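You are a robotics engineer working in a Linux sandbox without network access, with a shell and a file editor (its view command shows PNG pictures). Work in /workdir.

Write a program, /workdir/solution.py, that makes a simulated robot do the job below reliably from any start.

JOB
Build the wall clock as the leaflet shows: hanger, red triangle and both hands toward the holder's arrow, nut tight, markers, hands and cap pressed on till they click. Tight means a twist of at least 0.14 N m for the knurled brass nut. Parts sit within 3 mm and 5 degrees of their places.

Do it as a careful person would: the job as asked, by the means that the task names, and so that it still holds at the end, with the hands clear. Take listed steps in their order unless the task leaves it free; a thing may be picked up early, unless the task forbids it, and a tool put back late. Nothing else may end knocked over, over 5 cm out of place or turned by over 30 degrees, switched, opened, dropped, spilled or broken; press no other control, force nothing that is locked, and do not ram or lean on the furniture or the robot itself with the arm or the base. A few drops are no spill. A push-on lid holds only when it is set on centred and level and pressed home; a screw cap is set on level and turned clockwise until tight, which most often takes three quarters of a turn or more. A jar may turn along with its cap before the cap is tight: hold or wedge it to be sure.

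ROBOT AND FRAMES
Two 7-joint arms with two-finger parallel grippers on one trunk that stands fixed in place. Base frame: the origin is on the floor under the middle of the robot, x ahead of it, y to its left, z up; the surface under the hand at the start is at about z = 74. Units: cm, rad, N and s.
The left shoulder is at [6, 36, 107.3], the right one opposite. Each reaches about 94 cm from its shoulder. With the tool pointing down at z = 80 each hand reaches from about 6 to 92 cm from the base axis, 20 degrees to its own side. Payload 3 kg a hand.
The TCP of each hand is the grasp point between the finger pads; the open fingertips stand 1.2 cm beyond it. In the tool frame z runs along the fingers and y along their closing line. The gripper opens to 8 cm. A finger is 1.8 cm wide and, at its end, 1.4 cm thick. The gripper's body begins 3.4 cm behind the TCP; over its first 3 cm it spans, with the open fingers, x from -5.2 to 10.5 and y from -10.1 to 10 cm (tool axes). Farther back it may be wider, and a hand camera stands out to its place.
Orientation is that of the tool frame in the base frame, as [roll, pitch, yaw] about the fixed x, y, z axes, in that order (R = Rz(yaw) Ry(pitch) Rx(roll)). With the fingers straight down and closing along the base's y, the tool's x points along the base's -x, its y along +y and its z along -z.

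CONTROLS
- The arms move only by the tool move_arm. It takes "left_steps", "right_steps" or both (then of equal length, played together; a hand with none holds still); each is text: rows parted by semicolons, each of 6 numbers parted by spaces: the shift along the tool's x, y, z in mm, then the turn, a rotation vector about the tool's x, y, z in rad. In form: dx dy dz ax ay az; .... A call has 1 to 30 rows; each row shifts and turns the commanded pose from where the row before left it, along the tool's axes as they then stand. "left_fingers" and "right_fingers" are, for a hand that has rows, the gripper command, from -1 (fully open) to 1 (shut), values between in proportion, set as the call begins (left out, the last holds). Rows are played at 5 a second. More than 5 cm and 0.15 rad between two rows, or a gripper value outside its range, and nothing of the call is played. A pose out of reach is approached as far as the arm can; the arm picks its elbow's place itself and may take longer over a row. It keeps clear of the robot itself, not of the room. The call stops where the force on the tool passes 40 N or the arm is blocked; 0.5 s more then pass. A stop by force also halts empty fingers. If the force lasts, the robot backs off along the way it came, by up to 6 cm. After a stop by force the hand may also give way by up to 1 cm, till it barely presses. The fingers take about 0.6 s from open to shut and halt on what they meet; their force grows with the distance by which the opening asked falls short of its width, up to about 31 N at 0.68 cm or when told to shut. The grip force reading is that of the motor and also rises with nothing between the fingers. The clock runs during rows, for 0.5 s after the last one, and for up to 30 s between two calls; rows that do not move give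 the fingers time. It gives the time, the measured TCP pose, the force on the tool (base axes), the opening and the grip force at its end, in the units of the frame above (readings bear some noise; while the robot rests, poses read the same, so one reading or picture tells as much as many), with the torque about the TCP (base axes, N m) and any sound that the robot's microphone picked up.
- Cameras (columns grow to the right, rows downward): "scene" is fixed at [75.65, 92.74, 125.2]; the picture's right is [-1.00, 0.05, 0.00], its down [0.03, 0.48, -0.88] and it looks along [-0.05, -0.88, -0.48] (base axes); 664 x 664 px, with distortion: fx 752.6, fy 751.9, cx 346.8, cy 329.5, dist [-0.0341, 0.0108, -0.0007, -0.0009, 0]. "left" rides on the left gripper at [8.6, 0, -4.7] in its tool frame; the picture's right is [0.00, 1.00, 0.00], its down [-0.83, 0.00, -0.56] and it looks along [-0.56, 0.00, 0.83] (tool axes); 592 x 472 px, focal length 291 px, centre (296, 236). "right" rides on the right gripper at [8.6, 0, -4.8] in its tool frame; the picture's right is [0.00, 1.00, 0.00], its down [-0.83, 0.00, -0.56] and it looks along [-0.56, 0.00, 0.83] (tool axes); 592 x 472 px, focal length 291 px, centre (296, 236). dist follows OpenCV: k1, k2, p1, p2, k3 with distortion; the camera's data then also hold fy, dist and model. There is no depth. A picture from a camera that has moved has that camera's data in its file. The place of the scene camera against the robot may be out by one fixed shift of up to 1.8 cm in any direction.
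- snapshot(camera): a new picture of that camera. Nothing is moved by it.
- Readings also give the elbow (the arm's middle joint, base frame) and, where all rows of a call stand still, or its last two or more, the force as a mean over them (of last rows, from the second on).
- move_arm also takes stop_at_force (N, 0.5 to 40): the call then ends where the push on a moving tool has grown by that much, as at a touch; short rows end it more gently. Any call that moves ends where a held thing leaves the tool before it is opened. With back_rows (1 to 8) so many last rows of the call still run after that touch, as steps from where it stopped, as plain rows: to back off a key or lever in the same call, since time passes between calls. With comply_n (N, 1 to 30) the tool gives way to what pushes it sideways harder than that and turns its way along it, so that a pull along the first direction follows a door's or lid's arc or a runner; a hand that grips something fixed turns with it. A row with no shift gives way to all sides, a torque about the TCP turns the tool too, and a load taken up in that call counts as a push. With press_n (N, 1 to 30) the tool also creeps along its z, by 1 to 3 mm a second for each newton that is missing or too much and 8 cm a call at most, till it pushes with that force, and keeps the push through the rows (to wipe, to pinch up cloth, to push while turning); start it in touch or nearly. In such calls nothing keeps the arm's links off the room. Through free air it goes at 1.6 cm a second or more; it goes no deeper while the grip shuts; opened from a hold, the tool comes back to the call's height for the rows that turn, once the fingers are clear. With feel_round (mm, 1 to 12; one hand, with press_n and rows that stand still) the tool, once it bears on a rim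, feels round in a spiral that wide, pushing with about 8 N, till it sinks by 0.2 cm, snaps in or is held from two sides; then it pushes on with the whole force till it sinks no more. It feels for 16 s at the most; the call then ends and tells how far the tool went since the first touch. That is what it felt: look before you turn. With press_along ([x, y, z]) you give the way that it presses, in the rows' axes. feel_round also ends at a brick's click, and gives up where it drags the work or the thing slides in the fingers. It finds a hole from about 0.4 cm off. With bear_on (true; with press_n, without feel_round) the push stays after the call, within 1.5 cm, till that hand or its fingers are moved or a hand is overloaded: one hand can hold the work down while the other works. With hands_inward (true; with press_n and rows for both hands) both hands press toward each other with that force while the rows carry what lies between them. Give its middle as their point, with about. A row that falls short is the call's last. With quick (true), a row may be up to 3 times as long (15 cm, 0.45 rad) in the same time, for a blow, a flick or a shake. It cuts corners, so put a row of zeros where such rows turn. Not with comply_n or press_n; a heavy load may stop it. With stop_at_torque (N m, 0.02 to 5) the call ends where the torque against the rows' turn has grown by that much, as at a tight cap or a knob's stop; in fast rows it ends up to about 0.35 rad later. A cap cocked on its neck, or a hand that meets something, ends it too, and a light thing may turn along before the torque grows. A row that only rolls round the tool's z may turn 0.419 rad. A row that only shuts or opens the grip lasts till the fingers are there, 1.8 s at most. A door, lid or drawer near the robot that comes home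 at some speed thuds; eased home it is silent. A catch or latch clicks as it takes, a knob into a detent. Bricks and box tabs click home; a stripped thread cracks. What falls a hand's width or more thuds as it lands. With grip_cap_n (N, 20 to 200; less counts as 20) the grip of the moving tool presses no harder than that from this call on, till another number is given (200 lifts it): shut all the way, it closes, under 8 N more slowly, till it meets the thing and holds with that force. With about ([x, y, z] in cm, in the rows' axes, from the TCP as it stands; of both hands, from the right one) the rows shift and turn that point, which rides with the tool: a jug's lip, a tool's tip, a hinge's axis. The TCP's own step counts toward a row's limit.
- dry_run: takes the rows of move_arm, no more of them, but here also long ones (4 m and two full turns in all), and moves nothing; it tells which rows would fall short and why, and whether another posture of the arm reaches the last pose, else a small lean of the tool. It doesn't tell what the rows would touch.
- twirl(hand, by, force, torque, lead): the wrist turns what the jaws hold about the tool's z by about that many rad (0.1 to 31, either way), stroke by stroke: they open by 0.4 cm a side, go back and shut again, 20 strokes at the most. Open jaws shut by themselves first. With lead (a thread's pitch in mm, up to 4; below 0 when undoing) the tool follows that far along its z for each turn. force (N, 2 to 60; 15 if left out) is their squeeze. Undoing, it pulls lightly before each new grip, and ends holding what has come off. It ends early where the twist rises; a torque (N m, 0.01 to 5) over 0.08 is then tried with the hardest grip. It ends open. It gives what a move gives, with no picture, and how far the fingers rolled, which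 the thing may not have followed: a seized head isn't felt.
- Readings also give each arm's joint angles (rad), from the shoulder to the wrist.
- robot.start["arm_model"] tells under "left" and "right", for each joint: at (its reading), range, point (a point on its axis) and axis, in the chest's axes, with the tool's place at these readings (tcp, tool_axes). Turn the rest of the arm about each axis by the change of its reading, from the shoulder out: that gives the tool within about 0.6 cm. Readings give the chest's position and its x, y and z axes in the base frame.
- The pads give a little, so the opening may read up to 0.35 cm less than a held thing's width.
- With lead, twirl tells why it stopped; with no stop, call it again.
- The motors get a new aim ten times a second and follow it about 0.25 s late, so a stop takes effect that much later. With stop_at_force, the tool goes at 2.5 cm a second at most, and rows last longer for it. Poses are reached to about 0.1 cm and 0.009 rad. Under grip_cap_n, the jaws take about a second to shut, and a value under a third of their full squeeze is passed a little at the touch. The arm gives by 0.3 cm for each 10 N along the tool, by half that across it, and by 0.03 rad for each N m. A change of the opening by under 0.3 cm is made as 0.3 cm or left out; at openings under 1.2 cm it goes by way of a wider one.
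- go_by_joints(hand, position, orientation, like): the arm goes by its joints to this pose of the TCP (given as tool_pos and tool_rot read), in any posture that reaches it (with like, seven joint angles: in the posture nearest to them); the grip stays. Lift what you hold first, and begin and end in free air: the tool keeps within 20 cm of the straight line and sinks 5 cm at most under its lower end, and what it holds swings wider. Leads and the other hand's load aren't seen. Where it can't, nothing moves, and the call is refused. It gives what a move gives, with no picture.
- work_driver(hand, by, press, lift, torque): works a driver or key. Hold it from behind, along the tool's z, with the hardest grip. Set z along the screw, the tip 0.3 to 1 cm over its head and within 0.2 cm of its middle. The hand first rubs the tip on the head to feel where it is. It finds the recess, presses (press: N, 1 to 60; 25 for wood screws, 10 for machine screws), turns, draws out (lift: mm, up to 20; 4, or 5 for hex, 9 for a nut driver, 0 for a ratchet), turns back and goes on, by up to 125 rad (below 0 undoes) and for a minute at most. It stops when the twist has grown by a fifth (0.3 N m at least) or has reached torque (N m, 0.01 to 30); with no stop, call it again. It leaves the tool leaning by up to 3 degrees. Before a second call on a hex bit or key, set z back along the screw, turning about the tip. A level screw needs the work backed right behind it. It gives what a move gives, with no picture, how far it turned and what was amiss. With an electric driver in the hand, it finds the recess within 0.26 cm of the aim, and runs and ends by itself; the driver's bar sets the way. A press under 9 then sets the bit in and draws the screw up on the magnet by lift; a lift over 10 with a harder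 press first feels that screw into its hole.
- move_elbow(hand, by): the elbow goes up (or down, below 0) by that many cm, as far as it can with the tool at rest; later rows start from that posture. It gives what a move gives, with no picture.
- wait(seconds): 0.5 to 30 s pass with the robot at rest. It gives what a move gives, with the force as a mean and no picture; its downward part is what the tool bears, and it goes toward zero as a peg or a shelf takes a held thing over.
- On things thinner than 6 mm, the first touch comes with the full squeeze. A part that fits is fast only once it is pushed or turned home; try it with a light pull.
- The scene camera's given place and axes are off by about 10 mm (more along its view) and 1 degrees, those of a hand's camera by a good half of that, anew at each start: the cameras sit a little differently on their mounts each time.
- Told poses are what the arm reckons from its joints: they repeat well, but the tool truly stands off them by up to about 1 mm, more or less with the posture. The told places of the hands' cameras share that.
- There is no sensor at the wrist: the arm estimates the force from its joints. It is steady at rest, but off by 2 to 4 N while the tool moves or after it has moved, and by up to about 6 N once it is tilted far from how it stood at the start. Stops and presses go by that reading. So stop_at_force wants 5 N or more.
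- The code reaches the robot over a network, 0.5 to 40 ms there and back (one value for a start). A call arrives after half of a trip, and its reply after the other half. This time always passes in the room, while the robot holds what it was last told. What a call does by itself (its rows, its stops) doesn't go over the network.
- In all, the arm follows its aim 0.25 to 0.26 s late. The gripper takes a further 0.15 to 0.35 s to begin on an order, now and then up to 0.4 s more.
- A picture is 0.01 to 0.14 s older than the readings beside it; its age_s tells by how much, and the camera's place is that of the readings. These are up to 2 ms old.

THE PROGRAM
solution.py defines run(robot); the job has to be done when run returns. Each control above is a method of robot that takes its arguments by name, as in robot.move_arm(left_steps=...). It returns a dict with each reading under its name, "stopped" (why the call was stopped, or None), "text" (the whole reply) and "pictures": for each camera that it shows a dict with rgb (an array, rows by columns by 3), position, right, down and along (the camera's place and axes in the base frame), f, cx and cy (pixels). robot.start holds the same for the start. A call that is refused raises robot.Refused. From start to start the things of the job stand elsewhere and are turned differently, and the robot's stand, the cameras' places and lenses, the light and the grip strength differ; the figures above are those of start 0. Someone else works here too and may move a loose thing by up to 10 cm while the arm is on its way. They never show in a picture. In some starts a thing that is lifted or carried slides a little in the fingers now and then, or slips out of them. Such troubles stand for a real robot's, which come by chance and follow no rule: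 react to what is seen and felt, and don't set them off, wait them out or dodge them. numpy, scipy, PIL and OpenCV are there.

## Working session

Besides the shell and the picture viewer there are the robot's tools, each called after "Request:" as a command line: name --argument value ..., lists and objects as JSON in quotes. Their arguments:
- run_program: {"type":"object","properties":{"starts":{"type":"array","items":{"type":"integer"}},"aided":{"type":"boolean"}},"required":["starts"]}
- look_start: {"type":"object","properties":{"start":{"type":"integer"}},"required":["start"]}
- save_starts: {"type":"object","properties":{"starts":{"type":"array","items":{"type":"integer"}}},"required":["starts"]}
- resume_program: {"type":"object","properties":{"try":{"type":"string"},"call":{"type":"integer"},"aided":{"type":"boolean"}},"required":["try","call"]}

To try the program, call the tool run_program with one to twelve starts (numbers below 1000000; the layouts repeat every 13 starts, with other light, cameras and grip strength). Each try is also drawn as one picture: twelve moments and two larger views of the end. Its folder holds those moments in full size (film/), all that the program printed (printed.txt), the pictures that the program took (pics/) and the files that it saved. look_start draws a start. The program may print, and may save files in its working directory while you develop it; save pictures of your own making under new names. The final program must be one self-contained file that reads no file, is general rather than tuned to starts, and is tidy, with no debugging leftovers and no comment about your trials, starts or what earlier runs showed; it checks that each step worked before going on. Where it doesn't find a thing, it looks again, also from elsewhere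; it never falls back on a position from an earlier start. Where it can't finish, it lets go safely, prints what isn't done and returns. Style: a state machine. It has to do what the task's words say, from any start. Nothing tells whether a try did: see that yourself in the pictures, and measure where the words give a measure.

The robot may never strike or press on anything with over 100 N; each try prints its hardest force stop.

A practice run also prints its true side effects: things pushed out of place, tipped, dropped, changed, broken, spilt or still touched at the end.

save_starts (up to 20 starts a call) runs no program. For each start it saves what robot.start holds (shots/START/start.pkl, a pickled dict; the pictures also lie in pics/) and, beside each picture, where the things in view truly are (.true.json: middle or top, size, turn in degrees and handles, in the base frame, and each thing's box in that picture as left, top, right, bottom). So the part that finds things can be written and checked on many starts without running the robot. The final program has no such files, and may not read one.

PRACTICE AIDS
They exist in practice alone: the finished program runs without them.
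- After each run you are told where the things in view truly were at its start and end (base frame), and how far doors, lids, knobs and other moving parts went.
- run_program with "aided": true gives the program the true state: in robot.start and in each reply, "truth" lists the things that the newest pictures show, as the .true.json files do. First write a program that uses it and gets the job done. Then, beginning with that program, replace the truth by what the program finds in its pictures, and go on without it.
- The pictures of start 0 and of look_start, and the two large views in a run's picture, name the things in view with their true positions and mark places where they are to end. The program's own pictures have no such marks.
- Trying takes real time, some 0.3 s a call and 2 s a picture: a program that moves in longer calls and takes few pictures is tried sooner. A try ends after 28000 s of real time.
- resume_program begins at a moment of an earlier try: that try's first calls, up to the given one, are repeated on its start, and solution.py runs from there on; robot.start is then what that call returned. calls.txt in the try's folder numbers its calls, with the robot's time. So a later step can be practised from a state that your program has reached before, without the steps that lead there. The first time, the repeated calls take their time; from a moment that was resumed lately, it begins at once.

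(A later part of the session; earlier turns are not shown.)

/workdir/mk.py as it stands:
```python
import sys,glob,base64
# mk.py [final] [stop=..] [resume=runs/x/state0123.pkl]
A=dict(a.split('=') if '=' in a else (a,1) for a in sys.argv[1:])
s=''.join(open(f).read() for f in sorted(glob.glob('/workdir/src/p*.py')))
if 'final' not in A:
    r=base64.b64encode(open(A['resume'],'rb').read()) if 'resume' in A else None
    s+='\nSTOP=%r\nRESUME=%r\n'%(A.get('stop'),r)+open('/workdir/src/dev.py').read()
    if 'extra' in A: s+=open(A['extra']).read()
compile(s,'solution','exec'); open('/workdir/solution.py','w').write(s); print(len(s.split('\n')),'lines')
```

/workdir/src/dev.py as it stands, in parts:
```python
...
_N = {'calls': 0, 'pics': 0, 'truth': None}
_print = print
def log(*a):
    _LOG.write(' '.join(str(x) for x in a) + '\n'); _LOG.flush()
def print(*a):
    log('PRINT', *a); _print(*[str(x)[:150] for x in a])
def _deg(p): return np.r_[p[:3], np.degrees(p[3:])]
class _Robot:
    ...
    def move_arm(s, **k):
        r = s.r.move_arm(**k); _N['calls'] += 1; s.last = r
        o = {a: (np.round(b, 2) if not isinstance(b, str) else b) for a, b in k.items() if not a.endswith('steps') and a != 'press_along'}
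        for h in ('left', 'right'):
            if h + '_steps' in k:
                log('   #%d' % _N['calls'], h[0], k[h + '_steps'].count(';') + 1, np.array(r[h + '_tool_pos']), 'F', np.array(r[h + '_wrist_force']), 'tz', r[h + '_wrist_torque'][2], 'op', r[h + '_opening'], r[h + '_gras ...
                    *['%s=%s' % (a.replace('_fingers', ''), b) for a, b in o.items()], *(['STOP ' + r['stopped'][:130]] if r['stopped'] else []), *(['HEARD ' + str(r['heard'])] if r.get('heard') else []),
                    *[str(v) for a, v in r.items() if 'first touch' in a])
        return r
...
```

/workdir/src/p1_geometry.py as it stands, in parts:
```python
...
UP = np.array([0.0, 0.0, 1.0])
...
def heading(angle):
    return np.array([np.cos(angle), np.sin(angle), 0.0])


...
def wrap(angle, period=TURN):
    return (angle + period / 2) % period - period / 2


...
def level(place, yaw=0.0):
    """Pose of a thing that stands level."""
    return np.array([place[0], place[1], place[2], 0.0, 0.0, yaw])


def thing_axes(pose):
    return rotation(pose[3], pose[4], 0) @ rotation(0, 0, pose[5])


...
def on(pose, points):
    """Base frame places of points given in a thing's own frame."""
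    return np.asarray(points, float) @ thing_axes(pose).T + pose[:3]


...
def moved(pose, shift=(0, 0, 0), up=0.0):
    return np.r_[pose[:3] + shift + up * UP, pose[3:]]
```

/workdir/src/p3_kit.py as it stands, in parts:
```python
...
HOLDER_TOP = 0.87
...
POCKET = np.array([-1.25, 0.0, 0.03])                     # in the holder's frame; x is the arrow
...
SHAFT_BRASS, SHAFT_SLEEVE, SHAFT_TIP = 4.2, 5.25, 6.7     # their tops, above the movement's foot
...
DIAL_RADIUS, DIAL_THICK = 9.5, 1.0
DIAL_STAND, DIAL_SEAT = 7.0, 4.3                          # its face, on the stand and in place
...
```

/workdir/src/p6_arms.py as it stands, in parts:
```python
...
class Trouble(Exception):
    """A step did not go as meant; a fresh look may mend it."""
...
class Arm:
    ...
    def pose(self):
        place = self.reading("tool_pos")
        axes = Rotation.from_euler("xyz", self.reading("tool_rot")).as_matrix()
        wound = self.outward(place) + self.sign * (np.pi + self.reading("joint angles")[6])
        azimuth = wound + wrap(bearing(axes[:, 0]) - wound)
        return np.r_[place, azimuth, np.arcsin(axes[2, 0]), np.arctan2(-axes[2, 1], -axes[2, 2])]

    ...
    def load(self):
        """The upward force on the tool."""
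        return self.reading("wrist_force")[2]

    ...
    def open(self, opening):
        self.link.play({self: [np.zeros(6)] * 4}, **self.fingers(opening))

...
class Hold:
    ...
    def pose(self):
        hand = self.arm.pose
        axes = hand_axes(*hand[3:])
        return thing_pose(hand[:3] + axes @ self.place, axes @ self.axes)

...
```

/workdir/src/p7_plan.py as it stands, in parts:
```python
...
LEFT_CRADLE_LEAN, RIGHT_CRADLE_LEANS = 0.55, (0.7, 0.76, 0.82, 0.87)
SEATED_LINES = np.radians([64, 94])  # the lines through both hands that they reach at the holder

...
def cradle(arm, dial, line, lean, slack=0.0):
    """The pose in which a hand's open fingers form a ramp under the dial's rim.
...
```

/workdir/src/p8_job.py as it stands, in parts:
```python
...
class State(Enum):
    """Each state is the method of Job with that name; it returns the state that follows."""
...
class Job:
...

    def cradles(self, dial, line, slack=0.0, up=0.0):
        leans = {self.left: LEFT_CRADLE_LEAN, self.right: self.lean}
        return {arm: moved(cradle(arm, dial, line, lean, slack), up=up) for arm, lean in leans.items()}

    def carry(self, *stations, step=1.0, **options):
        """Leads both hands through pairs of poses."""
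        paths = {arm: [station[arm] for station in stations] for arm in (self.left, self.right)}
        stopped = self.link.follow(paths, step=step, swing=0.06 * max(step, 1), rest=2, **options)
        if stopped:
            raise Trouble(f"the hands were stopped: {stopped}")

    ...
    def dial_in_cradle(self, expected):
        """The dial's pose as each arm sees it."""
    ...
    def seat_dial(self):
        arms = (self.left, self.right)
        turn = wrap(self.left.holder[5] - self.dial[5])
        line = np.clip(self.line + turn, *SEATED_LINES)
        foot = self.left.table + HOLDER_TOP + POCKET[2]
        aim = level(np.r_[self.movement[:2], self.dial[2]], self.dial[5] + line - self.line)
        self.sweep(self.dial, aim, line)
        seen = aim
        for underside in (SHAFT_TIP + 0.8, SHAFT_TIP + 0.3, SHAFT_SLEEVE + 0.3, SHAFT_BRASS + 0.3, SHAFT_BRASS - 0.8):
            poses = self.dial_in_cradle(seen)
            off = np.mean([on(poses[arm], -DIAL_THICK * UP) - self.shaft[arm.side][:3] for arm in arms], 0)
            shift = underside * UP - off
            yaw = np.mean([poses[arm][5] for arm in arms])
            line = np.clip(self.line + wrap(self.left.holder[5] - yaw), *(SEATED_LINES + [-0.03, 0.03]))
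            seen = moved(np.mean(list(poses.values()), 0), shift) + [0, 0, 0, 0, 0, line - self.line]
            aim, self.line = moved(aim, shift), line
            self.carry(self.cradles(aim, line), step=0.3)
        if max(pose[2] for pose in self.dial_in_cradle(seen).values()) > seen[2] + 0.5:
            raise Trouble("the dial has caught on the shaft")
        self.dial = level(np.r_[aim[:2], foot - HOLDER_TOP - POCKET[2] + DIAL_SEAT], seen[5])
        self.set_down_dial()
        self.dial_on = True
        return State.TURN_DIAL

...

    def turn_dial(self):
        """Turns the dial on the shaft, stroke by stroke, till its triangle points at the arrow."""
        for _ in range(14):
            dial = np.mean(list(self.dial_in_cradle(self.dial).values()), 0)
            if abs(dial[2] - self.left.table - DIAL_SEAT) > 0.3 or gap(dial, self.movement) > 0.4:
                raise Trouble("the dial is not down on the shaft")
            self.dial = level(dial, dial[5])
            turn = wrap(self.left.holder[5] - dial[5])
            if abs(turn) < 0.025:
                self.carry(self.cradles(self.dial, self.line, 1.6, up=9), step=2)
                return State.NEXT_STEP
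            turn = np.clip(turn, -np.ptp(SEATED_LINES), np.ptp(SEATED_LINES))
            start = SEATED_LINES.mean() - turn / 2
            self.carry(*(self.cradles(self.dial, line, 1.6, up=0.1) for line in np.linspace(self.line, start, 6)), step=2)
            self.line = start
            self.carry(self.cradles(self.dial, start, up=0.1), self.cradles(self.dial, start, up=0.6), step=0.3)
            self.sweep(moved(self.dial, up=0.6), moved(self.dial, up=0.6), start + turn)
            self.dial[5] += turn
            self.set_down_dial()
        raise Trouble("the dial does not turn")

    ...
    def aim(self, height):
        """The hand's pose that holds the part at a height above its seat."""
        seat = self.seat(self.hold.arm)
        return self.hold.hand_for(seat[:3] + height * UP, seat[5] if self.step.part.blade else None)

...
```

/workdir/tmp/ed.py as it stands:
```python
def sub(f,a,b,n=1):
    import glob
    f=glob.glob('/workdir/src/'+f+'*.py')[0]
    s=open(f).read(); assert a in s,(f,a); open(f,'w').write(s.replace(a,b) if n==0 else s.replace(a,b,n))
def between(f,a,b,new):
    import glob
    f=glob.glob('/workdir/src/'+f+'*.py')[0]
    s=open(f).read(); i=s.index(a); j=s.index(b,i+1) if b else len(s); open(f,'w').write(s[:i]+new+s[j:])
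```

```bash
cd /workdir; cat runs/021_start0/log.txt | cut -c1-200 | grep -v "LOOK"
```

```text
STATE pick_movement movement call 44 t 64.2
   #45 r 16 [ 49.75 -49.95 101.99] F [-0.4  0.8 -0.5] tz 0.15 op 7.98 0.0
   #46 l 25 [ 59.42  34.05 109.26] F [-0.2 -0.3  1.1] tz -0.02 op 8.01 0.2 left=-1.0
   FIT find_dial [22] [63.39 42.1  81.09 -0.04  0.12  6.45] d [-0.   -0.02  0.08 -0.04  0.12  0.45] 0.93 T dial [63.3, 42.1, 80.5] -84.0 0
   #48 l 3 [ 59.48  33.95 109.27] F [ 0.  -0.3  0.7] tz 0.0 op 8.01 0.0 left=-1.0
   FIT find_movement [23] [ 80.05  39.35  73.87   0.     0.   -21.79] d [ 0.07 -0.02 -0.14  0.    0.   -0.79] 1.00 T movement [80.4, 40.3, 77.4] -22.0 0
   #50 l 7 [73.54 39.09 88.18] F [0.4 0.  0.2] tz 0.01 op 8.01 0.1
   FIT find_movement [24] [ 79.92  39.39  74.04   0.     0.   -21.7 ] d [ 0.02 -0.03  0.03  0.    0.   -0.7 ] 1.00 T movement [80.4, 40.3, 77.4] -22.0 0
   #52 l 15 [79.97 39.33 87.57] F [1.7 1.  1.4] tz 0.05 op 3.48 0.0 left=0.12
   FIT pick_movement [25] [79.97 39.26 74.02  0.    0.   68.19] d [-0.01  0.01  0.    0.    0.   -0.11] 0.98 T movement [80.4, 40.3, 77.4] -22.0 0
   #54 l 4 [79.91 39.34 82.43] F [ 1.5 -0.3  1.2] tz 0.08 op 3.48 0.2 left=0.12
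   FIT pick_movement [25, 26] [79.97 39.26 74.01  0.    0.   68.2 ] d [-0.    0.   -0.    0.    0.    0.01] 0.98 T movement [80.4, 40.3, 77.4] -22.0 0
   #56 l 9 [80.06 39.23 78.41] F [2.1 0.5 1. ] tz 0.2 op 3.48 0.0 stop_at_force=10
   #57 l 8 [80.06 39.23 78.41] F [2.5 0.7 1.1] tz 0.19 op 0.66 30.8 grip_cap_n=200 left=1.0
   #58 l 4 [80.04 39.21 81.43] F [ 1.5  0.9 -0.8] tz 0.04 op 0.66 30.8
STATE seat_movement movement call 58 t 88.4
   #59 l 16 [72.94 15.1  83.43] F [1.3 0.5 0.9] tz 0.13 op 0.66 31.3
   FIT look [27] [72.94 15.14 79.03 -0.11  0.27  0.63] d [-0.01  0.04  0.    0.    0.    0.38] 0.85 T movement [74.1, 15.1, 82.3] -90.0 0
   FIT seat_movement [27] [74.29 15.02 74.89  0.    0.    0.17] d [ 0.   -0.02  0.01  0.    0.    0.  ] 0.92 T movement [74.1, 15.1, 82.3] -90.0 0
   #61 l 5 [72.96 14.9  80.48] F [1.7 1.  0.3] tz 0.03 op 0.66 31.0
   #62 l 12 [73.07 15.   79.33] F [0.8 1.  2.6] tz 0.2 op 0.66 31.0 stop_at_force=6
   #63 l 4 [73.09 15.   79.24] F [2.4 0.5 0.9] tz 0.24 op 3.06 0.0 left=0.25
   #64 l 5 [73.09 15.01 84.16] F [2.  1.6 1.1] tz 0.05 op 3.06 0.1
STATE check_movement movement call 64 t 99.8
   #65 l 8 [73.31 14.92 87.05] F [1.4 0.3 1.6] tz -0.04 op 7.98 0.1 left=-1.0
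   #67 l 6 [68.73 16.37 86.18] F [1.3 0.  1.4] tz 0.03 op 7.98 0.1 left=-1.0
   FIT check_movement [28, 29] [73.13 15.07 74.9   0.09 -0.73  0.17] d [ 0.09  0.04 -0.01  0.09 -0.73  0.01] 0.81 T movement [74.3, 15.0, 78.3] -90.0 0
STATE pick_part red spacer call 68 t 103.7
   #69 l 12 [ 50.06  50.04 101.97] F [ 1.  -0.3  1.6] tz 0.01 op 7.98 0.0
   #70 r 22 [ 61.59  -9.99 108.99] F [ 1.4 -1.6  1.1] tz -0.05 op 7.98 0.1 right=-1.0
   FIT find_board [30] [ 80.39 -16.62  74.76   0.     0.   -91.62] d [-0.02 -0.01  0.05  0.    0.   -1.62] 1.00 
   #72 r 11 [83.27 -7.76 81.56] F [ 1.3 -0.7  0.3] tz 0.05 op 4.08 0.1 right=-0.02
   FIT find_part [31] [83.39 -7.72 75.56  0.    0.    0.  ] d [ 0.   -0.01  0.    0.    0.    0.  ] 0.93 T spacer [83.4, -7.6, 75.8] -92.0 0
   #74 r 5 [83.4  -7.7  78.39] F [ 0.9 -0.6  0. ] tz -0.12 op 4.08 0.0
   FIT pick_part [31, 32] [83.37 -7.73 75.52  0.    0.    0.  ] d [-0.02 -0.01 -0.03  0.    0.    0.  ] 0.93 T spacer [83.4, -7.6, 75.8] -92.0 0
   #76 r 6 [83.39 -7.84 76.6 ] F [0.7 0.5 1.4] tz 0.1 op 4.08 0.0 stop_at_force=10
   #77 r 8 [83.41 -7.79 76.61] F [0.5 0.1 0.2] tz 0.06 op 2.37 17.2 grip_cap_n=20 right=1.0
   #78 r 3 [83.4  -7.82 79.08] F [-0.1 -1.  -0.3] tz 0.05 op 2.37 17.1
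STATE set_part red spacer call 78 t 121.8
   #79 r 13 [73.19 15.12 84.68] F [0.5 0.3 0.7] tz 0.05 op 2.37 16.7
   FIT look [33] [73.13 15.08 83.59  0.35 -0.09 38.47] d [-0.03 -0.02  0.    0.    0.   -0.  ] 0.53 T spacer [73.2, 15.2, 83.9] -53.0 2
   FIT sight_work [33] [73.08 14.94 74.81  0.    0.   -0.23] d [-0.06 -0.13  0.    0.    0.   -0.4 ] 0.81 T spacer [73.2, 15.2, 83.9] -53.0 2
   #81 r 4 [73.12 14.99 83.13] F [1.8 0.2 1.3] tz -0.09 op 2.37 17.5
   FIT look [34] [73.07 14.93 82.04 -0.15  0.1  38.42] d [ 0.01 -0.01  0.    0.    0.   -0.  ] 0.57 T spacer [73.1, 15.0, 82.3] -53.0 1
   FIT sight_work [34] [73.05 14.95 74.81  0.    0.   -0.21] d [-0.03  0.01  0.    0.    0.    0.02] 0.65 T spacer [73.1, 15.0, 82.3] -53.0 1
   #83 r 3 [73.12 15.02 82.81] F [ 0.4 -0.6 -0.2] tz -0.03 op 2.37 17.6
   #84 r 30 [73.13 15.03 79.32] F [ 0.9 -0.3  0.7] tz 0.04 op 2.7 19.9 stop_at_force=6
   #85 r 10 [73.14 15.   78.34] F [0.6 0.4 2.3] tz -0.11 op 2.7 19.8 stop_at_force=6
   #86 r 4 [73.16 14.97 78.33] F [ 0.7 -0.2  3.3] tz -0.17 op 3.69 0.0 right=0.08
   #87 r 6 [73.11 15.   85.45] F [ 0.9  0.8 -0.2] tz 0.04 op 3.72 0.1
STATE check_part red spacer call 87 t 139.8
   FIT sight_work [35] [73.01 14.99 74.81  0.    0.    0.02] d [-0.05  0.03  0.    0.    0.    0.23] 0.87 T spacer [73.1, 15.1, 77.1] -54.0 0
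   FIT check_part [35] [73.   15.   76.82 -1.02  0.59  0.04] d [-0.    0.01  0.01 -1.02  0.59  0.04] 0.76 T spacer [73.1, 15.1, 77.1] -54.0 0
STATE lift_dial dial call 88 t 139.8
   #89 r 19 [ 49.85 -49.86 101.9 ] F [ 1.1  0.5 -1.5] tz 0.05 op 3.72 0.1
   #90 l 8 [ 59.48  34.05 109.28] F [ 0.1 -0.2  0. ] tz 0.06 op 7.98 0.0 left=-1.0
   FIT find_dial [36] [63.43 42.05 81.12  0.02  0.13  6.44] d [-0.04  0.01  0.1   0.02  0.13  0.44] 0.93 T dial [63.3, 42.1, 80.5] -84.0 0
   #92 l 14 [60.46 37.63 96.37] F [-0.7  2.1  0.4] tz 0.04 op 7.98 0.0
   FIT find_dial [37] [63.37 42.09 81.08  0.05 -0.03  6.39] d [ 0.02 -0.04 -0.04  0.05 -0.03  1.89] 0.98 T dial [63.3, 42.1, 80.5] -84.0 0
   #94 l 25 [66.55 52.61 84.3 ] F [1.1 0.8 2.3] tz 0.1 op 6.0 0.1 left=-0.5
   #95 l 5 [66.52 52.59 79.3 ] F [2.3 1.2 1.5] tz 0.06 op 6.0 0.1
   #96 r 22 [60.35 31.4  84.05] F [1.7 0.8 0.4] tz 0.09 op 4.02 0.1 right=0.0
   #97 r 5 [60.17 31.44 79.19] F [2.3 0.9 0. ] tz 0.07 op 4.02 0.1
   FIT dial_in_cradle [38] [63.38 42.15 81.19 -0.73  0.    6.41] d [-0.01  0.01  0.11 -0.78  0.03  0.02] 0.77 T dial [63.3, 42.1, 80.5] -84.0 0
   FIT dial_in_cradle [39] [63.31 41.96 80.96  0.32 -0.04  6.24] d [-0.01  0.04 -0.12  0.27 -0.01 -0.15] 0.87 T dial [63.3, 42.1, 80.5] -84.0 0
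   #100 l 6 [66.11 51.1  78.93] F [1.2 1.6 1.6] tz 0.1 op 6.0 0.1
   #100 r 6 [60.5  32.92 78.92] F [ 2.3 -0.7  0. ] tz 0.21 op 4.02 0.0
   #101 l 9 [66.09 51.09 82.25] F [ 2.5  2.2 -0.1] tz -0.04 op 6.0 0.2
   #101 r 9 [60.58 32.83 82.15] F [ 2.1 -0.5 -2.7] tz 0.11 op 4.02 0.3
   FIT dial_in_cradle [40] [63.36 41.84 84.06 -2.14 -0.02  6.82] d [ 0.14 -0.06 -0.01 -2.14 -0.02  0.44] 0.78 T dial [63.3, 41.8, 83.4] -83.0 2
   FIT dial_in_cradle [41] [63.28 41.7  83.91 -1.63  0.08  6.63] d [-0.02  0.12 -0.17 -1.63  0.08  0.25] 0.85 T dial [63.3, 41.8, 83.4] -83.0 2
STATE seat_dial dial call 103 t 167.9
   #104 l 30 [76.62 23.65 82.33] F [ 4.4  4.  -1. ] tz -0.11 op 6.0 0.5
   #104 r 30 [69.09  6.08 82.08] F [-0.7 -2.  -1.6] tz 0.03 op 4.02 0.7
   #105 l 2 [76.64 23.65 82.26] F [ 4.2  3.8 -1.3] tz -0.08 op 6.0 0.5
   #105 r 2 [69.1   6.08 82.09] F [-0.6 -2.3 -1.7] tz 0.03 op 4.02 0.4
   FIT dial_in_cradle [42] [72.82 14.7  83.94 -2.6   0.56  0.33] d [ 0.23 -0.11 -0.14 -2.6   0.56  0.16] 0.78 T dial [72.7, 14.6, 83.3] -90.0 2
   FIT dial_in_cradle [43] [72.73 14.54 83.83 -2.06  0.55  0.16] d [ 0.05  0.11 -0.25 -2.06  0.55 -0.01] 0.81 T dial [72.7, 14.6, 83.3] -90.0 2
   #108 l 5 [77.08 24.13 81.82] F [ 5.3  4.4 -2.2] tz 0.26 op 6.0 1.1
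   #108 r 5 [69.53  6.58 81.74] F [-1.7 -5.1 -0.8] tz 0.22 op 4.05 1.3
   FIT dial_in_cradle [44] [73.26 15.19 83.57 -3.14  0.44  0.2 ] d [ 0.01 -0.01  0.22 -0.81 -0.11  0.04] 0.79 T dial [73.2, 15.1, 82.9] -90.0 3
   FIT dial_in_cradle [45] [73.15 15.05 83.47 -2.56  0.43  0.03] d [ 0.06 -0.05  0.11 -0.23 -0.12 -0.14] 0.80 T dial [73.2, 15.1, 82.9] -90.0 3
   #111 l 5 [76.93 24.16 81.05] F [ 4.   5.6 -1.7] tz 0.11 op 6.0 1.1
   #111 r 5 [69.4   6.6  81.05] F [ 0.3 -5.2 -1.1] tz 0.26 op 4.02 0.0
   FIT dial_in_cradle [46] [73.13 15.23 82.85 -3.29  0.42  0.29] d [ 0.02  0.03 -0.   -0.44 -0.02  0.12] 0.79 T dial [73.0, 15.2, 82.2] -90.0 3
   FIT dial_in_cradle [47] [73.02 15.07 82.7  -2.75  0.43  0.12] d [-0.12  0.11 -0.15  0.1  -0.   -0.04] 0.81 T dial [73.0, 15.1, 82.2] -90.0 3
   #114 l 7 [76.89 24.06 79.75] F [ 6.1  5.4 -0.5] tz 0.22 op 6.0 1.6
   #114 r 7 [69.39  6.5  79.61] F [-1.5 -4.2  0.6] tz 0.43 op 4.02 0.3
   FIT dial_in_cradle [48] [73.12 15.1  81.5  -2.86  0.54  0.4 ] d [-0.04 -0.03  0.1   0.16  0.11  0.23] 0.79 T spacer [73.1, 15.1, 77.1] -54.0 0
   FIT dial_in_cradle [49] [72.99 14.93 81.34 -2.34  0.53  0.22] d [-0.    0.02 -0.06  0.69  0.1   0.05] 0.81 T dial [73.0, 15.0, 80.9] -90.0 3
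   #117 l 6 [76.99 23.99 78.66] F [6.  6.  0.4] tz 0.18 op 6.03 1.1
   #117 r 6 [69.36  6.55 78.51] F [-0.4 -4.9  0.3] tz 0.47 op 4.05 0.5
   FIT dial_in_cradle [50] [73.14 15.12 80.4  -2.66  0.85 -0.15] d [-0.01  0.02  0.05 -0.06  0.31 -0.32] 0.80 T spacer [73.1, 15.1, 77.1] -54.0 0
   FIT dial_in_cradle [51] [73.02 14.94 80.27 -2.12  0.82 -0.32] d [ 0.02 -0.02 -0.09  0.48  0.28 -0.49] 0.80 T dial [73.0, 15.0, 79.8] -90.0 3
   #120 l 6 [76.91 24.09 77.54] F [ 5.2  4.7 -0.1] tz 0.31 op 6.0 0.7
   #120 r 6 [69.46  6.62 77.83] F [-4.1 -6.3  5.5] tz 0.35 op 4.08 1.7
   FIT dial_in_cradle [52] [73.09 15.19 79.51 -4.21  1.13  0.32] d [ 0.01  0.03  0.26 -1.82  0.3   0.15] 0.79 T spacer [73.1, 15.1, 77.1] -54.0 0
   FIT dial_in_cradle [53] [73.   15.04 79.37 -3.71  1.14  0.18] d [ 0.08 -0.07  0.12 -1.32  0.3   0.01] 0.78 T dial [73.0, 15.1, 78.9] -90.0 4
   #123 l 7 [76.88 24.06 76.62] F [2.7 0.5 1. ] tz 0.02 op 6.0 0.1
   #123 r 7 [69.51  6.61 77.76] F [-5.3 -5.8 24.3] tz 0.57 op 4.08 2.4
   #124 l 8 [77.23 24.98 76.54] F [3.2 0.2 0.7] tz 0.0 op 6.0 0.1 STOP stopped in row 5 (right hand): the force on the tool passed its limit at 40 N (the readings are from after the stop); the command
   #124 r 8 [69.18  5.92 76.42] F [ 1.5 -2.2  1.2] tz 0.01 op 4.02 0.0 STOP stopped in row 5 (right hand): the force on the tool passed its limit at 40 N (the readings are from after the stop); the co
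PRINT dial: the hands were stopped: stopped in row 5 (right hand): the force on the tool passed its limit at 40 N (the readings are from after the stop); the commanded pose is now the measured one
   #125 l 14 [ 49.99  49.94 102.16] F [0.8 0.9 1.5] tz -0.06 op 6.0 0.1
   #126 r 19 [ 50.23 -50.09 101.83] F [ 0.9  1.1 -1.9] tz 0.06 op 4.02 0.1
PRINT not done: dial, washer, nut, tightening the nut, gold marker at 12 o'clock, gold marker at 9 o'clock, gold marker at 6 o'clock, gold marker at 3 o'clock, pressing the gold markers, white marker 
```

```bash
cd /workdir && python - <<'EOF'
exec(open('tmp/ed.py').read())
sub('p7',"SEATED_LINES = np.radians([64, 94])  # the lines through both hands that they reach at the holder","SEATED_LINES = np.radians([74, 94])  # lines through both hands at the holder: in reach, clear of its posts")
sub('p8','''    def cradles(self, dial, line, slack=0.0, up=0.0):
        leans = {self.left: LEFT_CRADLE_LEAN, self.right: self.lean}
        return {arm: moved(cradle(arm, dial, line, lean, slack), up=up) for arm, lean in leans.items()}
''','''    def cradles(self, dial, line, slack=0.0, up=0.0, seesaw=0.0):
        leans = {self.left: LEFT_CRADLE_LEAN, self.right: self.lean}
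        return {arm: moved(cradle(arm, dial, line, lean, slack), up=up + arm.sign * seesaw)
                for arm, lean in leans.items()}
''')
between('p8','        seen = aim\n','    def turn_dial','''        seen, seesaw = aim, 0.0
        for underside in (SHAFT_TIP + 0.8, SHAFT_TIP + 0.3, SHAFT_SLEEVE + 0.3, SHAFT_BRASS + 0.3, SHAFT_BRASS - 0.8):
            poses = self.dial_in_cradle(seen)
            seen = np.mean(list(poses.values()), 0)
            off = np.mean([on(poses[arm], -DIAL_THICK * UP) - self.shaft[arm.side][:3] for arm in arms], 0)
            shift = underside * UP - off
            seesaw += 0.9 * DIAL_RADIUS * thing_axes(seen)[:, 2] @ heading(self.line)
            line = np.clip(self.line + wrap(self.left.holder[5] - seen[5]), *SEATED_LINES)
            seen = level(seen[:3] + shift, seen[5] + line - self.line)
            aim, self.line = moved(aim, shift), line
            self.carry(self.cradles(aim, line, seesaw=seesaw), step=0.3, stop_at_force=14)
        if np.mean([pose[2] for pose in self.dial_in_cradle(seen).values()]) > seen[2] + 0.4:
            raise Trouble("the dial has caught on the shaft")
        self.dial = level(np.r_[aim[:2], self.left.table + DIAL_SEAT], seen[5])
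        self.set_down_dial(seesaw)
        self.dial_on = True
        return State.TURN_DIAL

    def set_down_dial(self, seesaw=0.0):
        self.carry(*(self.cradles(self.dial, self.line, slack, 0.0, seesaw) for slack in (0, 1.6)),
                   step=0.3, stop_at_force=14)

''')
sub('p8',"        foot = self.left.table + HOLDER_TOP + POCKET[2]\n","")
EOF
python mk.py resume=runs/021_start0/state0088.pkl
```

```text
1491 lines
```

Request:
resume_program --try "021_start0" --call 88 --aided true

```text
start 0: the program ran to its end; ended at 203 s after 44 calls; force stops 0; side effects: none; picture: runs/022_start0/film.png
truly, at the start (base frame, cm): clock movement middle [80.4, 40.3, 77.4], turned -22.0 degrees; red rubber spacer middle [83.4, -7.6, 75.8], turned -92.0 degrees; blue resin dial middle [63.3, 42.1, 80.5], turned -84.0 degrees; steel washer middle [83.3, -13.6, 75.7], turned -92.0 degrees; knurled brass nut middle [83.1, -19.6, 75.2], turned -92.0 degrees; large gold marker middle [64.7, -4.8, 75.6], turned -100.0 degrees; large gold marker middle [63.9, -9.0, 75.6], turned -100.0 degrees; large gold marker middle [69.0, -5.6, 75.6], turned -100.0 degrees; large gold marker middle [68.2, -9.8, 75.6], turned -100.0 degrees; small white marker middle [63.1, -13.1, 75.6], turned -100.0 degrees; small white marker middle [62.4, -17.2, 75.6], turned -100.0 degrees; small white marker middle [61.6, -21.4, 75.6], turned -100.0 degrees; small white marker middle [60.9, -25.5, 75.6], turned -100.0 degrees; small white marker middle [67.5, -13.9, 75.6], turned -100.0 degrees; small white marker middle [66.7, -18.0, 75.6], turned -100.0 degrees; small white marker middle [65.9, -22.2, 75.6], turned -100.0 degrees
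truly, at the end (base frame, cm): clock movement middle [74.2, 15.1, 78.3], turned -90.0 degrees; blue resin dial middle [73.0, 15.2, 77.8], turned -83.0 degrees; steel washer middle [83.3, -13.6, 75.7], turned -92.0 degrees; knurled brass nut middle [83.1, -19.6, 75.2], turned -92.0 degrees; large gold marker middle [64.7, -4.8, 75.6], turned -100.0 degrees; large gold marker middle [63.9, -9.0, 75.6], turned -100.0 degrees; large gold marker middle [69.0, -5.6, 75.6], turned -100.0 degrees; large gold marker middle [68.2, -9.8, 75.6], turned -100.0 degrees; small white marker middle [63.1, -13.1, 75.6], turned -100.0 degrees; small white marker middle [62.4, -17.2, 75.6], turned -100.0 degrees; small white marker middle [61.6, -21.4, 75.6], turned -100.0 degrees; small white marker middle [60.9, -25.5, 75.6], turned -100.0 degrees; small white marker middle [67.5, -13.9, 75.6], turned -100.0 degrees; small white marker middle [66.7, -18.0, 75.6], turned -100.0 degrees; small white marker middle [65.9, -22.2, 75.6], turned -100.0 degrees; small white marker middle [65.2, -26.3, 75.6], turned -100.0 degrees
dial: the dial does not lie level on the fingers
not done: dial, washer, nut, tightening the nut, gold marker at 12 o'clock, gold marker at 9 o'clock, gold marker at 6 o'clock, gold marker at 3 o'clo
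```

```bash
cd /workdir; cat runs/022_start0/log.txt | cut -c1-200 | grep -v "LOOK" | sed -n '20,$p'
```

```text
   #104 l 30 [75.56 24.14 82.29] F [ 2.9  4.7 -0.8] tz -0.07 op 6.0 0.3
   #104 r 30 [70.36  5.67 82.3 ] F [ 0.5 -2.6 -1.8] tz -0.01 op 4.02 0.2
   #105 l 2 [75.56 24.12 82.34] F [ 3.   4.9 -0.6] tz -0.06 op 6.0 0.5
   #105 r 2 [70.36  5.66 82.29] F [ 0.2 -3.1 -1.7] tz 0.0 op 4.02 0.2
   FIT dial_in_cradle [42] [73.03 14.96 84.25 -1.35 -0.03  7.65] d [-0.01 -0.    0.16 -1.35 -0.03  0.1 ] 0.75 T dial [73.0, 14.9, 83.6] -83.0 1
   FIT dial_in_cradle [43] [72.95 14.8  84.12 -0.78  0.06  7.47] d [-0.08  0.03  0.03 -0.78  0.06 -0.08] 0.82 T dial [73.0, 14.9, 83.6] -83.0 1
   #108 l 6 [75.76 24.28 81.65] F [ 3.2  5.3 -1.9] tz 0.07 op 6.0 0.6 stop_at_force=14
   #108 r 6 [70.41  5.84 81.2 ] F [ 0.4 -5.1  0.4] tz 0.13 op 4.02 0.3 stop_at_force=14
   FIT dial_in_cradle [44] [73.13 15.11 83.35 -0.35 -0.72  7.25] d [-0.07  0.04 -0.   -0.35 -0.72 -0.31] 0.73 T spacer [73.1, 15.1, 77.1] -54.0 0
   FIT dial_in_cradle [45] [73.   14.93 83.21  0.21 -0.65  7.06] d [ 0.14  0.06 -0.15  0.21 -0.65 -0.5 ] 0.80 T dial [73.1, 15.0, 82.7] -83.0 1
   #111 l 4 [75.74 24.37 81.19] F [ 4.4  6.2 -1.4] tz 0.08 op 6.0 0.2 stop_at_force=14
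   #111 r 4 [70.41  5.9  80.8 ] F [ 0.  -5.6  0.1] tz 0.2 op 4.02 0.0 stop_at_force=14
   FIT dial_in_cradle [46] [73.13 15.2  82.96 -0.57 -0.6   7.34] d [ 0.01  0.01  0.1  -0.57 -0.6   0.19] 0.75 T spacer [73.1, 15.1, 77.1] -54.0 0
   FIT dial_in_cradle [47] [73.04 15.03 82.81 -0.02 -0.51  7.14] d [-0.01  0.   -0.05 -0.02 -0.51 -0.02] 0.81 T spacer [73.1, 15.1, 77.1] -54.0 0
   #114 l 7 [75.59 24.09 79.72] F [ 4.1  6.2 -0.5] tz -0.02 op 6.0 0.0 stop_at_force=14
   #114 r 7 [70.34  5.95 79.42] F [ 0.7 -5.1 -0.4] tz 0.29 op 4.02 0.1 stop_at_force=14
   FIT dial_in_cradle [48] [72.95 14.91 81.58 -1.19 -0.45  7.23] d [-0.04 -0.02  0.17 -1.19 -0.45 -0.01] 0.75 T dial [72.9, 14.9, 80.9] -83.0 1
   FIT dial_in_cradle [49] [72.87 14.75 81.43 -0.65 -0.33  7.06] d [ 0.07  0.05  0.03 -0.65 -0.33 -0.18] 0.79 T dial [72.9, 14.9, 80.9] -83.0 1
   #117 l 7 [75.76 24.25 78.68] F [3.7 3.7 0.5] tz 0.11 op 6.0 1.0 stop_at_force=14
   #117 r 7 [70.56  6.14 77.94] F [ 2.  -3.8  0.1] tz 0.51 op 4.02 0.1 stop_at_force=14
   FIT dial_in_cradle [50] [73.16 15.06 80.33  0.17 -0.48  7.31] d [-0.01  0.   -0.03  0.17 -0.48  0.17] 0.74 T spacer [73.1, 15.1, 77.1] -54.0 0
   FIT dial_in_cradle [51] [73.07 14.89 80.32  1.68 -0.41  7.05] d [ 0.2  -0.02 -0.03  1.68 -0.41 -0.09] 0.63 T dial [73.1, 15.0, 79.7] -83.0 1
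   #120 l 7 [75.8  24.33 77.44] F [ 2.1  1.6 -0.4] tz 0.27 op 6.0 0.2 stop_at_force=14
   #120 r 7 [70.53  6.12 77.17] F [ 1.7 -0.9 -0.8] tz 0.25 op 4.02 0.3 stop_at_force=14
   FIT dial_in_cradle [52] [73.14 15.11 79.26 -1.72 -0.    7.43] d [ 0.13 -0.01  0.   -1.72 -0.    0.24] 0.76 T spacer [73.1, 15.1, 77.1] -54.0 0
   FIT dial_in_cradle [53] [73.05 14.95 79.12 -1.15  0.03  7.23] d [-0.01  0.02 -0.13 -1.15  0.03  0.05] 0.77 T dial [73.1, 15.0, 78.6] -83.0 1
   #123 l 11 [76.21 25.94 76.7 ] F [1.2 0.3 0.9] tz 0.02 op 6.0 0.0 stop_at_force=14
   #123 r 11 [70.01  4.67 76.4 ] F [3.5 2.2 0.2] tz 0.22 op 4.02 0.0 stop_at_force=14
STATE turn_dial dial call 123 t 188.7
   FIT dial_in_cradle [54] [73.03 14.92 78.49 -0.76  0.07  7.74] d [ 0.   -0.07  0.18 -0.76  0.07  0.56] 0.76 T spacer [73.0, 15.0, 77.1] -54.0 0
   FIT dial_in_cradle [55] [72.9  14.76 78.3   0.28 -0.01  7.53] d [ 0.01  0.13 -0.01  0.28 -0.01  0.35] 0.86 T dial [72.9, 14.9, 77.8] -82.0 0
   #126 l 8 [74.99 25.76 76.69] F [2.6 0.  1.5] tz 0.05 op 6.0 0.2
   #126 r 8 [70.59  3.86 76.63] F [ 1.2  0.7 -0.6] tz 0.12 op 4.02 0.1
   #127 l 13 [73.31 24.36 77.13] F [ 2.8  3.8 -0.7] tz 0.03 op 6.0 0.3
   #127 r 13 [70.44  4.64 77.61] F [ 2.2 -2.1 -2.5] tz 0.04 op 4.02 0.0
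   #128 l 6 [73.54 24.39 77.18] F [2.4 4.8 0.7] tz 0.01 op 6.0 0.0
   #128 r 6 [70.47  4.64 77.57] F [ 1.5 -3.6 -1.8] tz 0.04 op 4.02 0.0
   #129 l 14 [73.86 24.41 77.02] F [2.5 6.3 0.9] tz 0.13 op 6.0 0.4 stop_at_force=14
   #129 r 14 [70.55  4.76 77.43] F [ 0.2 -6.5 -0.8] tz -0.03 op 3.99 0.0 stop_at_force=14
   FIT dial_in_cradle [56] [72.34 14.47 78.8  -1.8  -2.39 -0.58] d [-0.1  -0.08  0.41 -1.8  -2.39 -0.74] 0.25 T spacer [73.1, 14.9, 77.2] -55.0 1
PRINT dial: the dial does not lie level on the fingers
   #131 l 13 [ 50.13  49.97 101.95] F [2.  0.1 1.8] tz 0.05 op 6.0 0.2
   #132 r 20 [ 50.23 -50.02 101.66] F [ 0.5  1.4 -1.9] tz -0.11 op 4.02 0.3
PRINT not done: dial, washer, nut, tightening the nut, gold marker at 12 o'clock, gold marker at 9 o'clock, gold marker at 6 o'clock, gold marker at 3 o'clock, pressing the gold markers, white marker 
```

```bash
cd /workdir && sed -i "s/\*\[str(v) for a, v in r.items() if 'first touch' in a\])/*[str(v) for a, v in r.items() if 'first touch' in a], *([np.array(r[h + '_joint angles']), np.degrees(Rotation.from_euler('xyz', r[h + '_tool_rot']).as_euler('zyx'))] if VERBOSE else []), *(['SHORT ' + r['text'][:300]] if 'short' in r['text'] else []))/; s/^_print = print/_print = print\nVERBOSE = False/" src/dev.py
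cat > tmp/x1.py <<'EOF'
VERBOSE=True
def x(self):
    log(self.link.robot.r.start['text'][:50])
    for line in (76,80,84,88,92):
        self.carry(self.cradles(self.dial,np.radians(line),1.6,up=0.1),step=1)
        log(line,_deg(self.left.pose),_deg(self.right.pose)); log(self.link.reply['text'][:200].replace('\n',' | '))
    return State.DONE
Job.turn_dial=x
EOF
python mk.py resume=runs/022_start0/state0123.pkl extra=tmp/x1.py; head -3 runs/022_start0/calls.txt; tail -2 runs/022_start0/calls.txt; ls tmp; python - <<'EOF'
import pickle,glob
s=pickle.load(open(glob.glob('/workdir/shots/*/start.pkl')[0],'rb'))
for j in s['arm_model']['right']['joints'] if 'joints' in s['arm_model']['right'] else s['arm_model']['right']: print(j)
EOF
```

```text
1500 lines
1 2.3 s move_arm
2 8.2 s move_arm
3 8.2 s snapshot
131 198.2 s move_arm
132 202.7 s move_arm
a.png
b.png
base0.py
base1.py
cal0.pkl
cal0.py
cal1.pkl
cal1.py
col.py
ed.py
g1.py
g2.py
geo.py
h.py
last.sh
m0.png
m1.png
mm.py
mont.py
sv.py
t1.py
t2.py
t3.py
t4.py
t5.py
t6.py
top.py
vis0.py
x1.py
at
range
point
axis
slides
tcp
tool_axes
```

Request:
resume_program --try "022_start0" --call 123

```text
start 0: the program ran to its end; ended at 200 s after 7 calls; force stops 0; side effects: none; picture: runs/023_start0/film.png
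truly, at the start (base frame, cm): clock movement middle [80.4, 40.3, 77.4], turned -22.0 degrees; red rubber spacer middle [83.4, -7.6, 75.8], turned -92.0 degrees; blue resin dial middle [63.3, 42.1, 80.5], turned -84.0 degrees; steel washer middle [83.3, -13.6, 75.7], turned -92.0 degrees; knurled brass nut middle [83.1, -19.6, 75.2], turned -92.0 degrees; large gold marker middle [64.7, -4.8, 75.6], turned -100.0 degrees; large gold marker middle [63.9, -9.0, 75.6], turned -100.0 degrees; large gold marker middle [69.0, -5.6, 75.6], turned -100.0 degrees; large gold marker middle [68.2, -9.8, 75.6], turned -100.0 degrees; small white marker middle [63.1, -13.1, 75.6], turned -100.0 degrees; small white marker middle [62.4, -17.2, 75.6], turned -100.0 degrees; small white marker middle [61.6, -21.4, 75.6], turned -100.0 degrees; small white marker middle [60.9, -25.5, 75.6], turned -100.0 degrees; small white marker middle [67.5, -13.9, 75.6], turned -100.0 degrees; small white marker middle [66.7, -18.0, 75.6], turned -100.0 degrees; small white marker middle [65.9, -22.2, 75.6], turned -100.0 degrees
truly, at the end (base frame, cm): clock movement middle [74.2, 14.9, 78.3], turned -90.0 degrees; blue resin dial middle [73.0, 14.9, 77.8], turned -82.0 degrees; steel washer middle [83.3, -13.6, 75.7], turned -92.0 degrees; knurled brass nut middle [83.1, -19.6, 75.2], turned -92.0 degrees; large gold marker middle [64.7, -4.8, 75.6], turned -100.0 degrees; large gold marker middle [63.9, -9.0, 75.6], turned -100.0 degrees; large gold marker middle [69.0, -5.6, 75.6], turned -100.0 degrees; large gold marker middle [68.2, -9.8, 75.6], turned -100.0 degrees; small white marker middle [63.1, -13.1, 75.6], turned -100.0 degrees; small white marker middle [62.4, -17.2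, 75.6], turned -100.0 degrees; small white marker middle [61.6, -21.4, 75.6], turned -100.0 degrees; small white marker middle [60.9, -25.5, 75.6], turned -100.0 degrees; small white marker middle [67.5, -13.9, 75.6], turned -100.0 degrees; small white marker middle [66.7, -18.0, 75.6], turned -100.0 degrees; small white marker middle [65.9, -22.2, 75.6], turned -100.0 degrees; small white marker middle [65.2, -26.3, 75.6], turned -100.0 degrees
not done: dial, washer, nut, tightening the nut, gold marker at 12 o'clock, gold marker at 9 o'clock, gold marker at 6 o'clock, gold marker at 3 o'clo
```

```bash
cd /workdir && cat runs/023_start0/log.txt | cut -c1-300
```

```text
t: 188.7
left_tool_pos: [76.2, 25.95, 76.7]
left_t
   #124 l 3 [75.81 26.07 76.61] F [ 1.7 -0.2  0.5] tz 0.1 op 6.0 0.0 [-0.01  1.    0.06  1.34  0.58  1.02  0.99] [102.13  -7.47 149.53]
   #124 r 3 [70.45  4.39 76.54] F [2.9 1.7 0.1] tz -0.04 op 4.02 0.0 [-0.36  1.57  1.12  1.46 -1.18  0.46 -3.64] [ -79.43    9.36 -140.82]
76 [ 75.81  26.07  76.61 255.89  31.28  -0.21] [70.45  4.39 76.54 76.32 40.11 -0.61]
t: 189.8 | left_tool_pos: [75.81, 26.07, 76.61] | left_tool_rot: [3.138, -0.546, -1.817] | left_wrist_force: [1.7, -0.2, 0.5] | left_mean force: [1.51, 0.04, 0.69] | left_wrist_torque: [0.32, -0.08, 0.1] | left_o
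   #125 l 4 [75.02 26.25 76.64] F [ 2.9 -0.5  1.3] tz -0.11 op 6.0 0.0 [-0.02  0.95  0.07  1.44  0.62  0.95  0.99] [ 98.8   -5.05 148.56] SHORT t: 190.7
left_tool_pos: [75.02, 26.25, 76.64]
left_tool_rot: [-3.135, -0.555, -1.751]
left_wrist_force: [2.9, -0.5, 1.3]
left_wrist_torque: [0.34, 0.04, -0.11]
left_opening: 6.0
left_grasp_force: 0.0
left_joint angles: [-0.019, 0.951, 0.065, 1.436, 0.625, 0.948, 0.991]
left_elbow: [36.5, 36.01, 118.
   #125 r 4 [70.66  4.41 76.57] F [ 2.3  0.9 -0.4] tz 0.08 op 4.02 0.2 [-0.41  1.72  1.28  1.43 -1.36  0.61 -3.64] [ -80.38    8.02 -140.69] SHORT t: 190.7
left_tool_pos: [75.02, 26.25, 76.64]
left_tool_rot: [-3.135, -0.555, -1.751]
left_wrist_force: [2.9, -0.5, 1.3]
left_wrist_torque: [0.34, 0.04, -0.11]
left_opening: 6.0
left_grasp_force: 0.0
left_joint angles: [-0.019, 0.951, 0.065, 1.436, 0.625, 0.948, 0.991]
left_elbow: [36.5, 36.01, 118.
80 [ 75.02  26.25  76.64 259.68  31.8    0.38] [70.66  4.41 76.57 77.52 39.99 -0.03]
t: 190.7 | left_tool_pos: [75.02, 26.25, 76.64] | left_tool_rot: [-3.135, -0.555, -1.751] | left_wrist_force: [2.9, -0.5, 1.3] | left_wrist_torque: [0.34, 0.04, -0.11] | left_opening: 6.0 | left_grasp_force: 0.0 | 
   #126 l 4 [74.68 26.3  76.62] F [2.3 0.5 0.9] tz 0.07 op 6.0 0.1 [-0.01  0.93  0.06  1.48  0.64  0.91  1.01] [ 96.87  -3.85 148.87] SHORT t: 191.4
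left_tool_pos: [74.68, 26.3, 76.62]
left_tool_rot: [-3.136, -0.547, -1.711]
left_wrist_force: [2.3, 0.5, 0.9]
left_wrist_torque: [0.29, -0.01, 0.07]
left_opening: 6.0
left_grasp_force: 0.1
left_joint angles: [-0.014, 0.93, 0.063, 1.477, 0.642, 0.909, 1.011]
left_elbow: [36.32, 35.91, 119.6]
   #126 r 4 [70.67  4.37 76.61] F [ 2.8  0.5 -0.5] tz 0.08 op 4.02 0.0 [-0.41  1.72  1.28  1.43 -1.35  0.61 -3.64] [ -80.38    8.02 -140.69] SHORT t: 191.4
left_tool_pos: [74.68, 26.3, 76.62]
left_tool_rot: [-3.136, -0.547, -1.711]
left_wrist_force: [2.3, 0.5, 0.9]
left_wrist_torque: [0.29, -0.01, 0.07]
left_opening: 6.0
left_grasp_force: 0.1
left_joint angles: [-0.014, 0.93, 0.063, 1.477, 0.642, 0.909, 1.011]
left_elbow: [36.32, 35.91, 119.6]
84 [ 74.68  26.3   76.62 261.97  31.34   0.32] [70.67  4.37 76.61 77.52 39.99 -0.03]
t: 191.4 | left_tool_pos: [74.68, 26.3, 76.62] | left_tool_rot: [-3.136, -0.547, -1.711] | left_wrist_force: [2.3, 0.5, 0.9] | left_wrist_torque: [0.29, -0.01, 0.07] | left_opening: 6.0 | left_grasp_force: 0.1 | le
   #127 l 6 [74.36 26.23 76.57] F [3.1 1.1 1.3] tz -0.03 op 6.0 0.1 [-0.01  0.92  0.07  1.5   0.66  0.89  1.02] [ 95.65  -3.22 148.87] SHORT t: 192.1
left_tool_pos: [74.36, 26.23, 76.57]
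left_tool_rot: [-3.138, -0.546, -1.686]
left_wrist_force: [3.1, 1.1, 1.3]
left_wrist_torque: [0.24, 0.17, -0.03]
left_opening: 6.0
left_grasp_force: 0.1
left_joint angles: [-0.012, 0.918, 0.065, 1.503, 0.658, 0.885, 1.018]
left_elbow: [36.11, 35.89, 119.
   #127 r 6 [70.67  4.38 76.61] F [ 2.8  0.5 -0.4] tz 0.09 op 4.02 0.0 [-0.41  1.72  1.28  1.43 -1.35  0.61 -3.64] [ -80.38    8.02 -140.69] SHORT t: 192.1
left_tool_pos: [74.36, 26.23, 76.57]
left_tool_rot: [-3.138, -0.546, -1.686]
left_wrist_force: [3.1, 1.1, 1.3]
left_wrist_torque: [0.24, 0.17, -0.03]
left_opening: 6.0
left_grasp_force: 0.1
left_joint angles: [-0.012, 0.918, 0.065, 1.503, 0.658, 0.885, 1.018]
left_elbow: [36.11, 35.89, 119.
88 [ 74.36  26.23  76.57 263.4   31.28   0.21] [70.67  4.38 76.61 77.52 39.99 -0.03]
t: 192.1 | left_tool_pos: [74.36, 26.23, 76.57] | left_tool_rot: [-3.138, -0.546, -1.686] | left_wrist_force: [3.1, 1.1, 1.3] | left_wrist_torque: [0.24, 0.17, -0.03] | left_opening: 6.0 | left_grasp_force: 0.1 | l
   #128 l 7 [74.07 26.29 76.58] F [3.  0.8 1.3] tz -0.01 op 6.0 0.0 [-0.02  0.91  0.07  1.52  0.68  0.87  1.03] [ 93.81  -2.68 148.3 ] SHORT t: 192.8
left_tool_pos: [74.07, 26.29, 76.58]
left_tool_rot: [3.136, -0.555, -1.649]
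left_wrist_force: [3.0, 0.8, 1.3]
left_wrist_torque: [0.14, 0.18, -0.01]
left_opening: 6.0
left_grasp_force: 0.0
left_joint angles: [-0.017, 0.906, 0.068, 1.525, 0.677, 0.873, 1.03]
left_elbow: [36.0, 35.89, 120.3]

   #128 r 7 [70.68  4.43 76.75] F [ 1.9 -0.7 -0.2] tz 0.02 op 4.02 0.1 [-0.41  1.72  1.28  1.43 -1.36  0.61 -3.65] [ -80.87    7.99 -140.97] SHORT t: 192.8
left_tool_pos: [74.07, 26.29, 76.58]
left_tool_rot: [3.136, -0.555, -1.649]
left_wrist_force: [3.0, 0.8, 1.3]
left_wrist_torque: [0.14, 0.18, -0.01]
left_opening: 6.0
left_grasp_force: 0.0
left_joint angles: [-0.017, 0.906, 0.068, 1.525, 0.677, 0.873, 1.03]
left_elbow: [36.0, 35.89, 120.3]

92 [ 74.07  26.29  76.58 265.52  31.8   -0.32] [70.68  4.43 76.75 78.21 39.71 -0.49]
t: 192.8 | left_tool_pos: [74.07, 26.29, 76.58] | left_tool_rot: [3.136, -0.555, -1.649] | left_wrist_force: [3.0, 0.8, 1.3] | left_wrist_torque: [0.14, 0.18, -0.01] | left_opening: 6.0 | left_grasp_force: 0.0 | le
   #129 l 13 [ 49.92  49.9  102.06] F [0.6 1.2 0.5] tz 0.05 op 6.0 0.1 [-0.1  -0.2  -0.2   2.44 -0.05  0.9   1.23] [  94.42    0.34 -179.8 ]
   #130 r 19 [ 49.9  -50.03 101.96] F [ 0.4  1.2 -1.7] tz 0.0 op 4.02 0.2 [-2.02  0.84  1.86  2.36 -0.86  1.24 -2.5 ] [ 17.53  -0.03 179.91]
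PRINT not done: dial, washer, nut, tightening the nut, gold marker at 12 o'clock, gold marker at 9 o'clock, gold marker at 6 o'clock, gold marker at 3 o'clock, pressing the gold markers, white marker at 11 o'clock, white marker at 10 o'clock, white marker at 8 o'clock, white marker at 1 o'clock, whi
```

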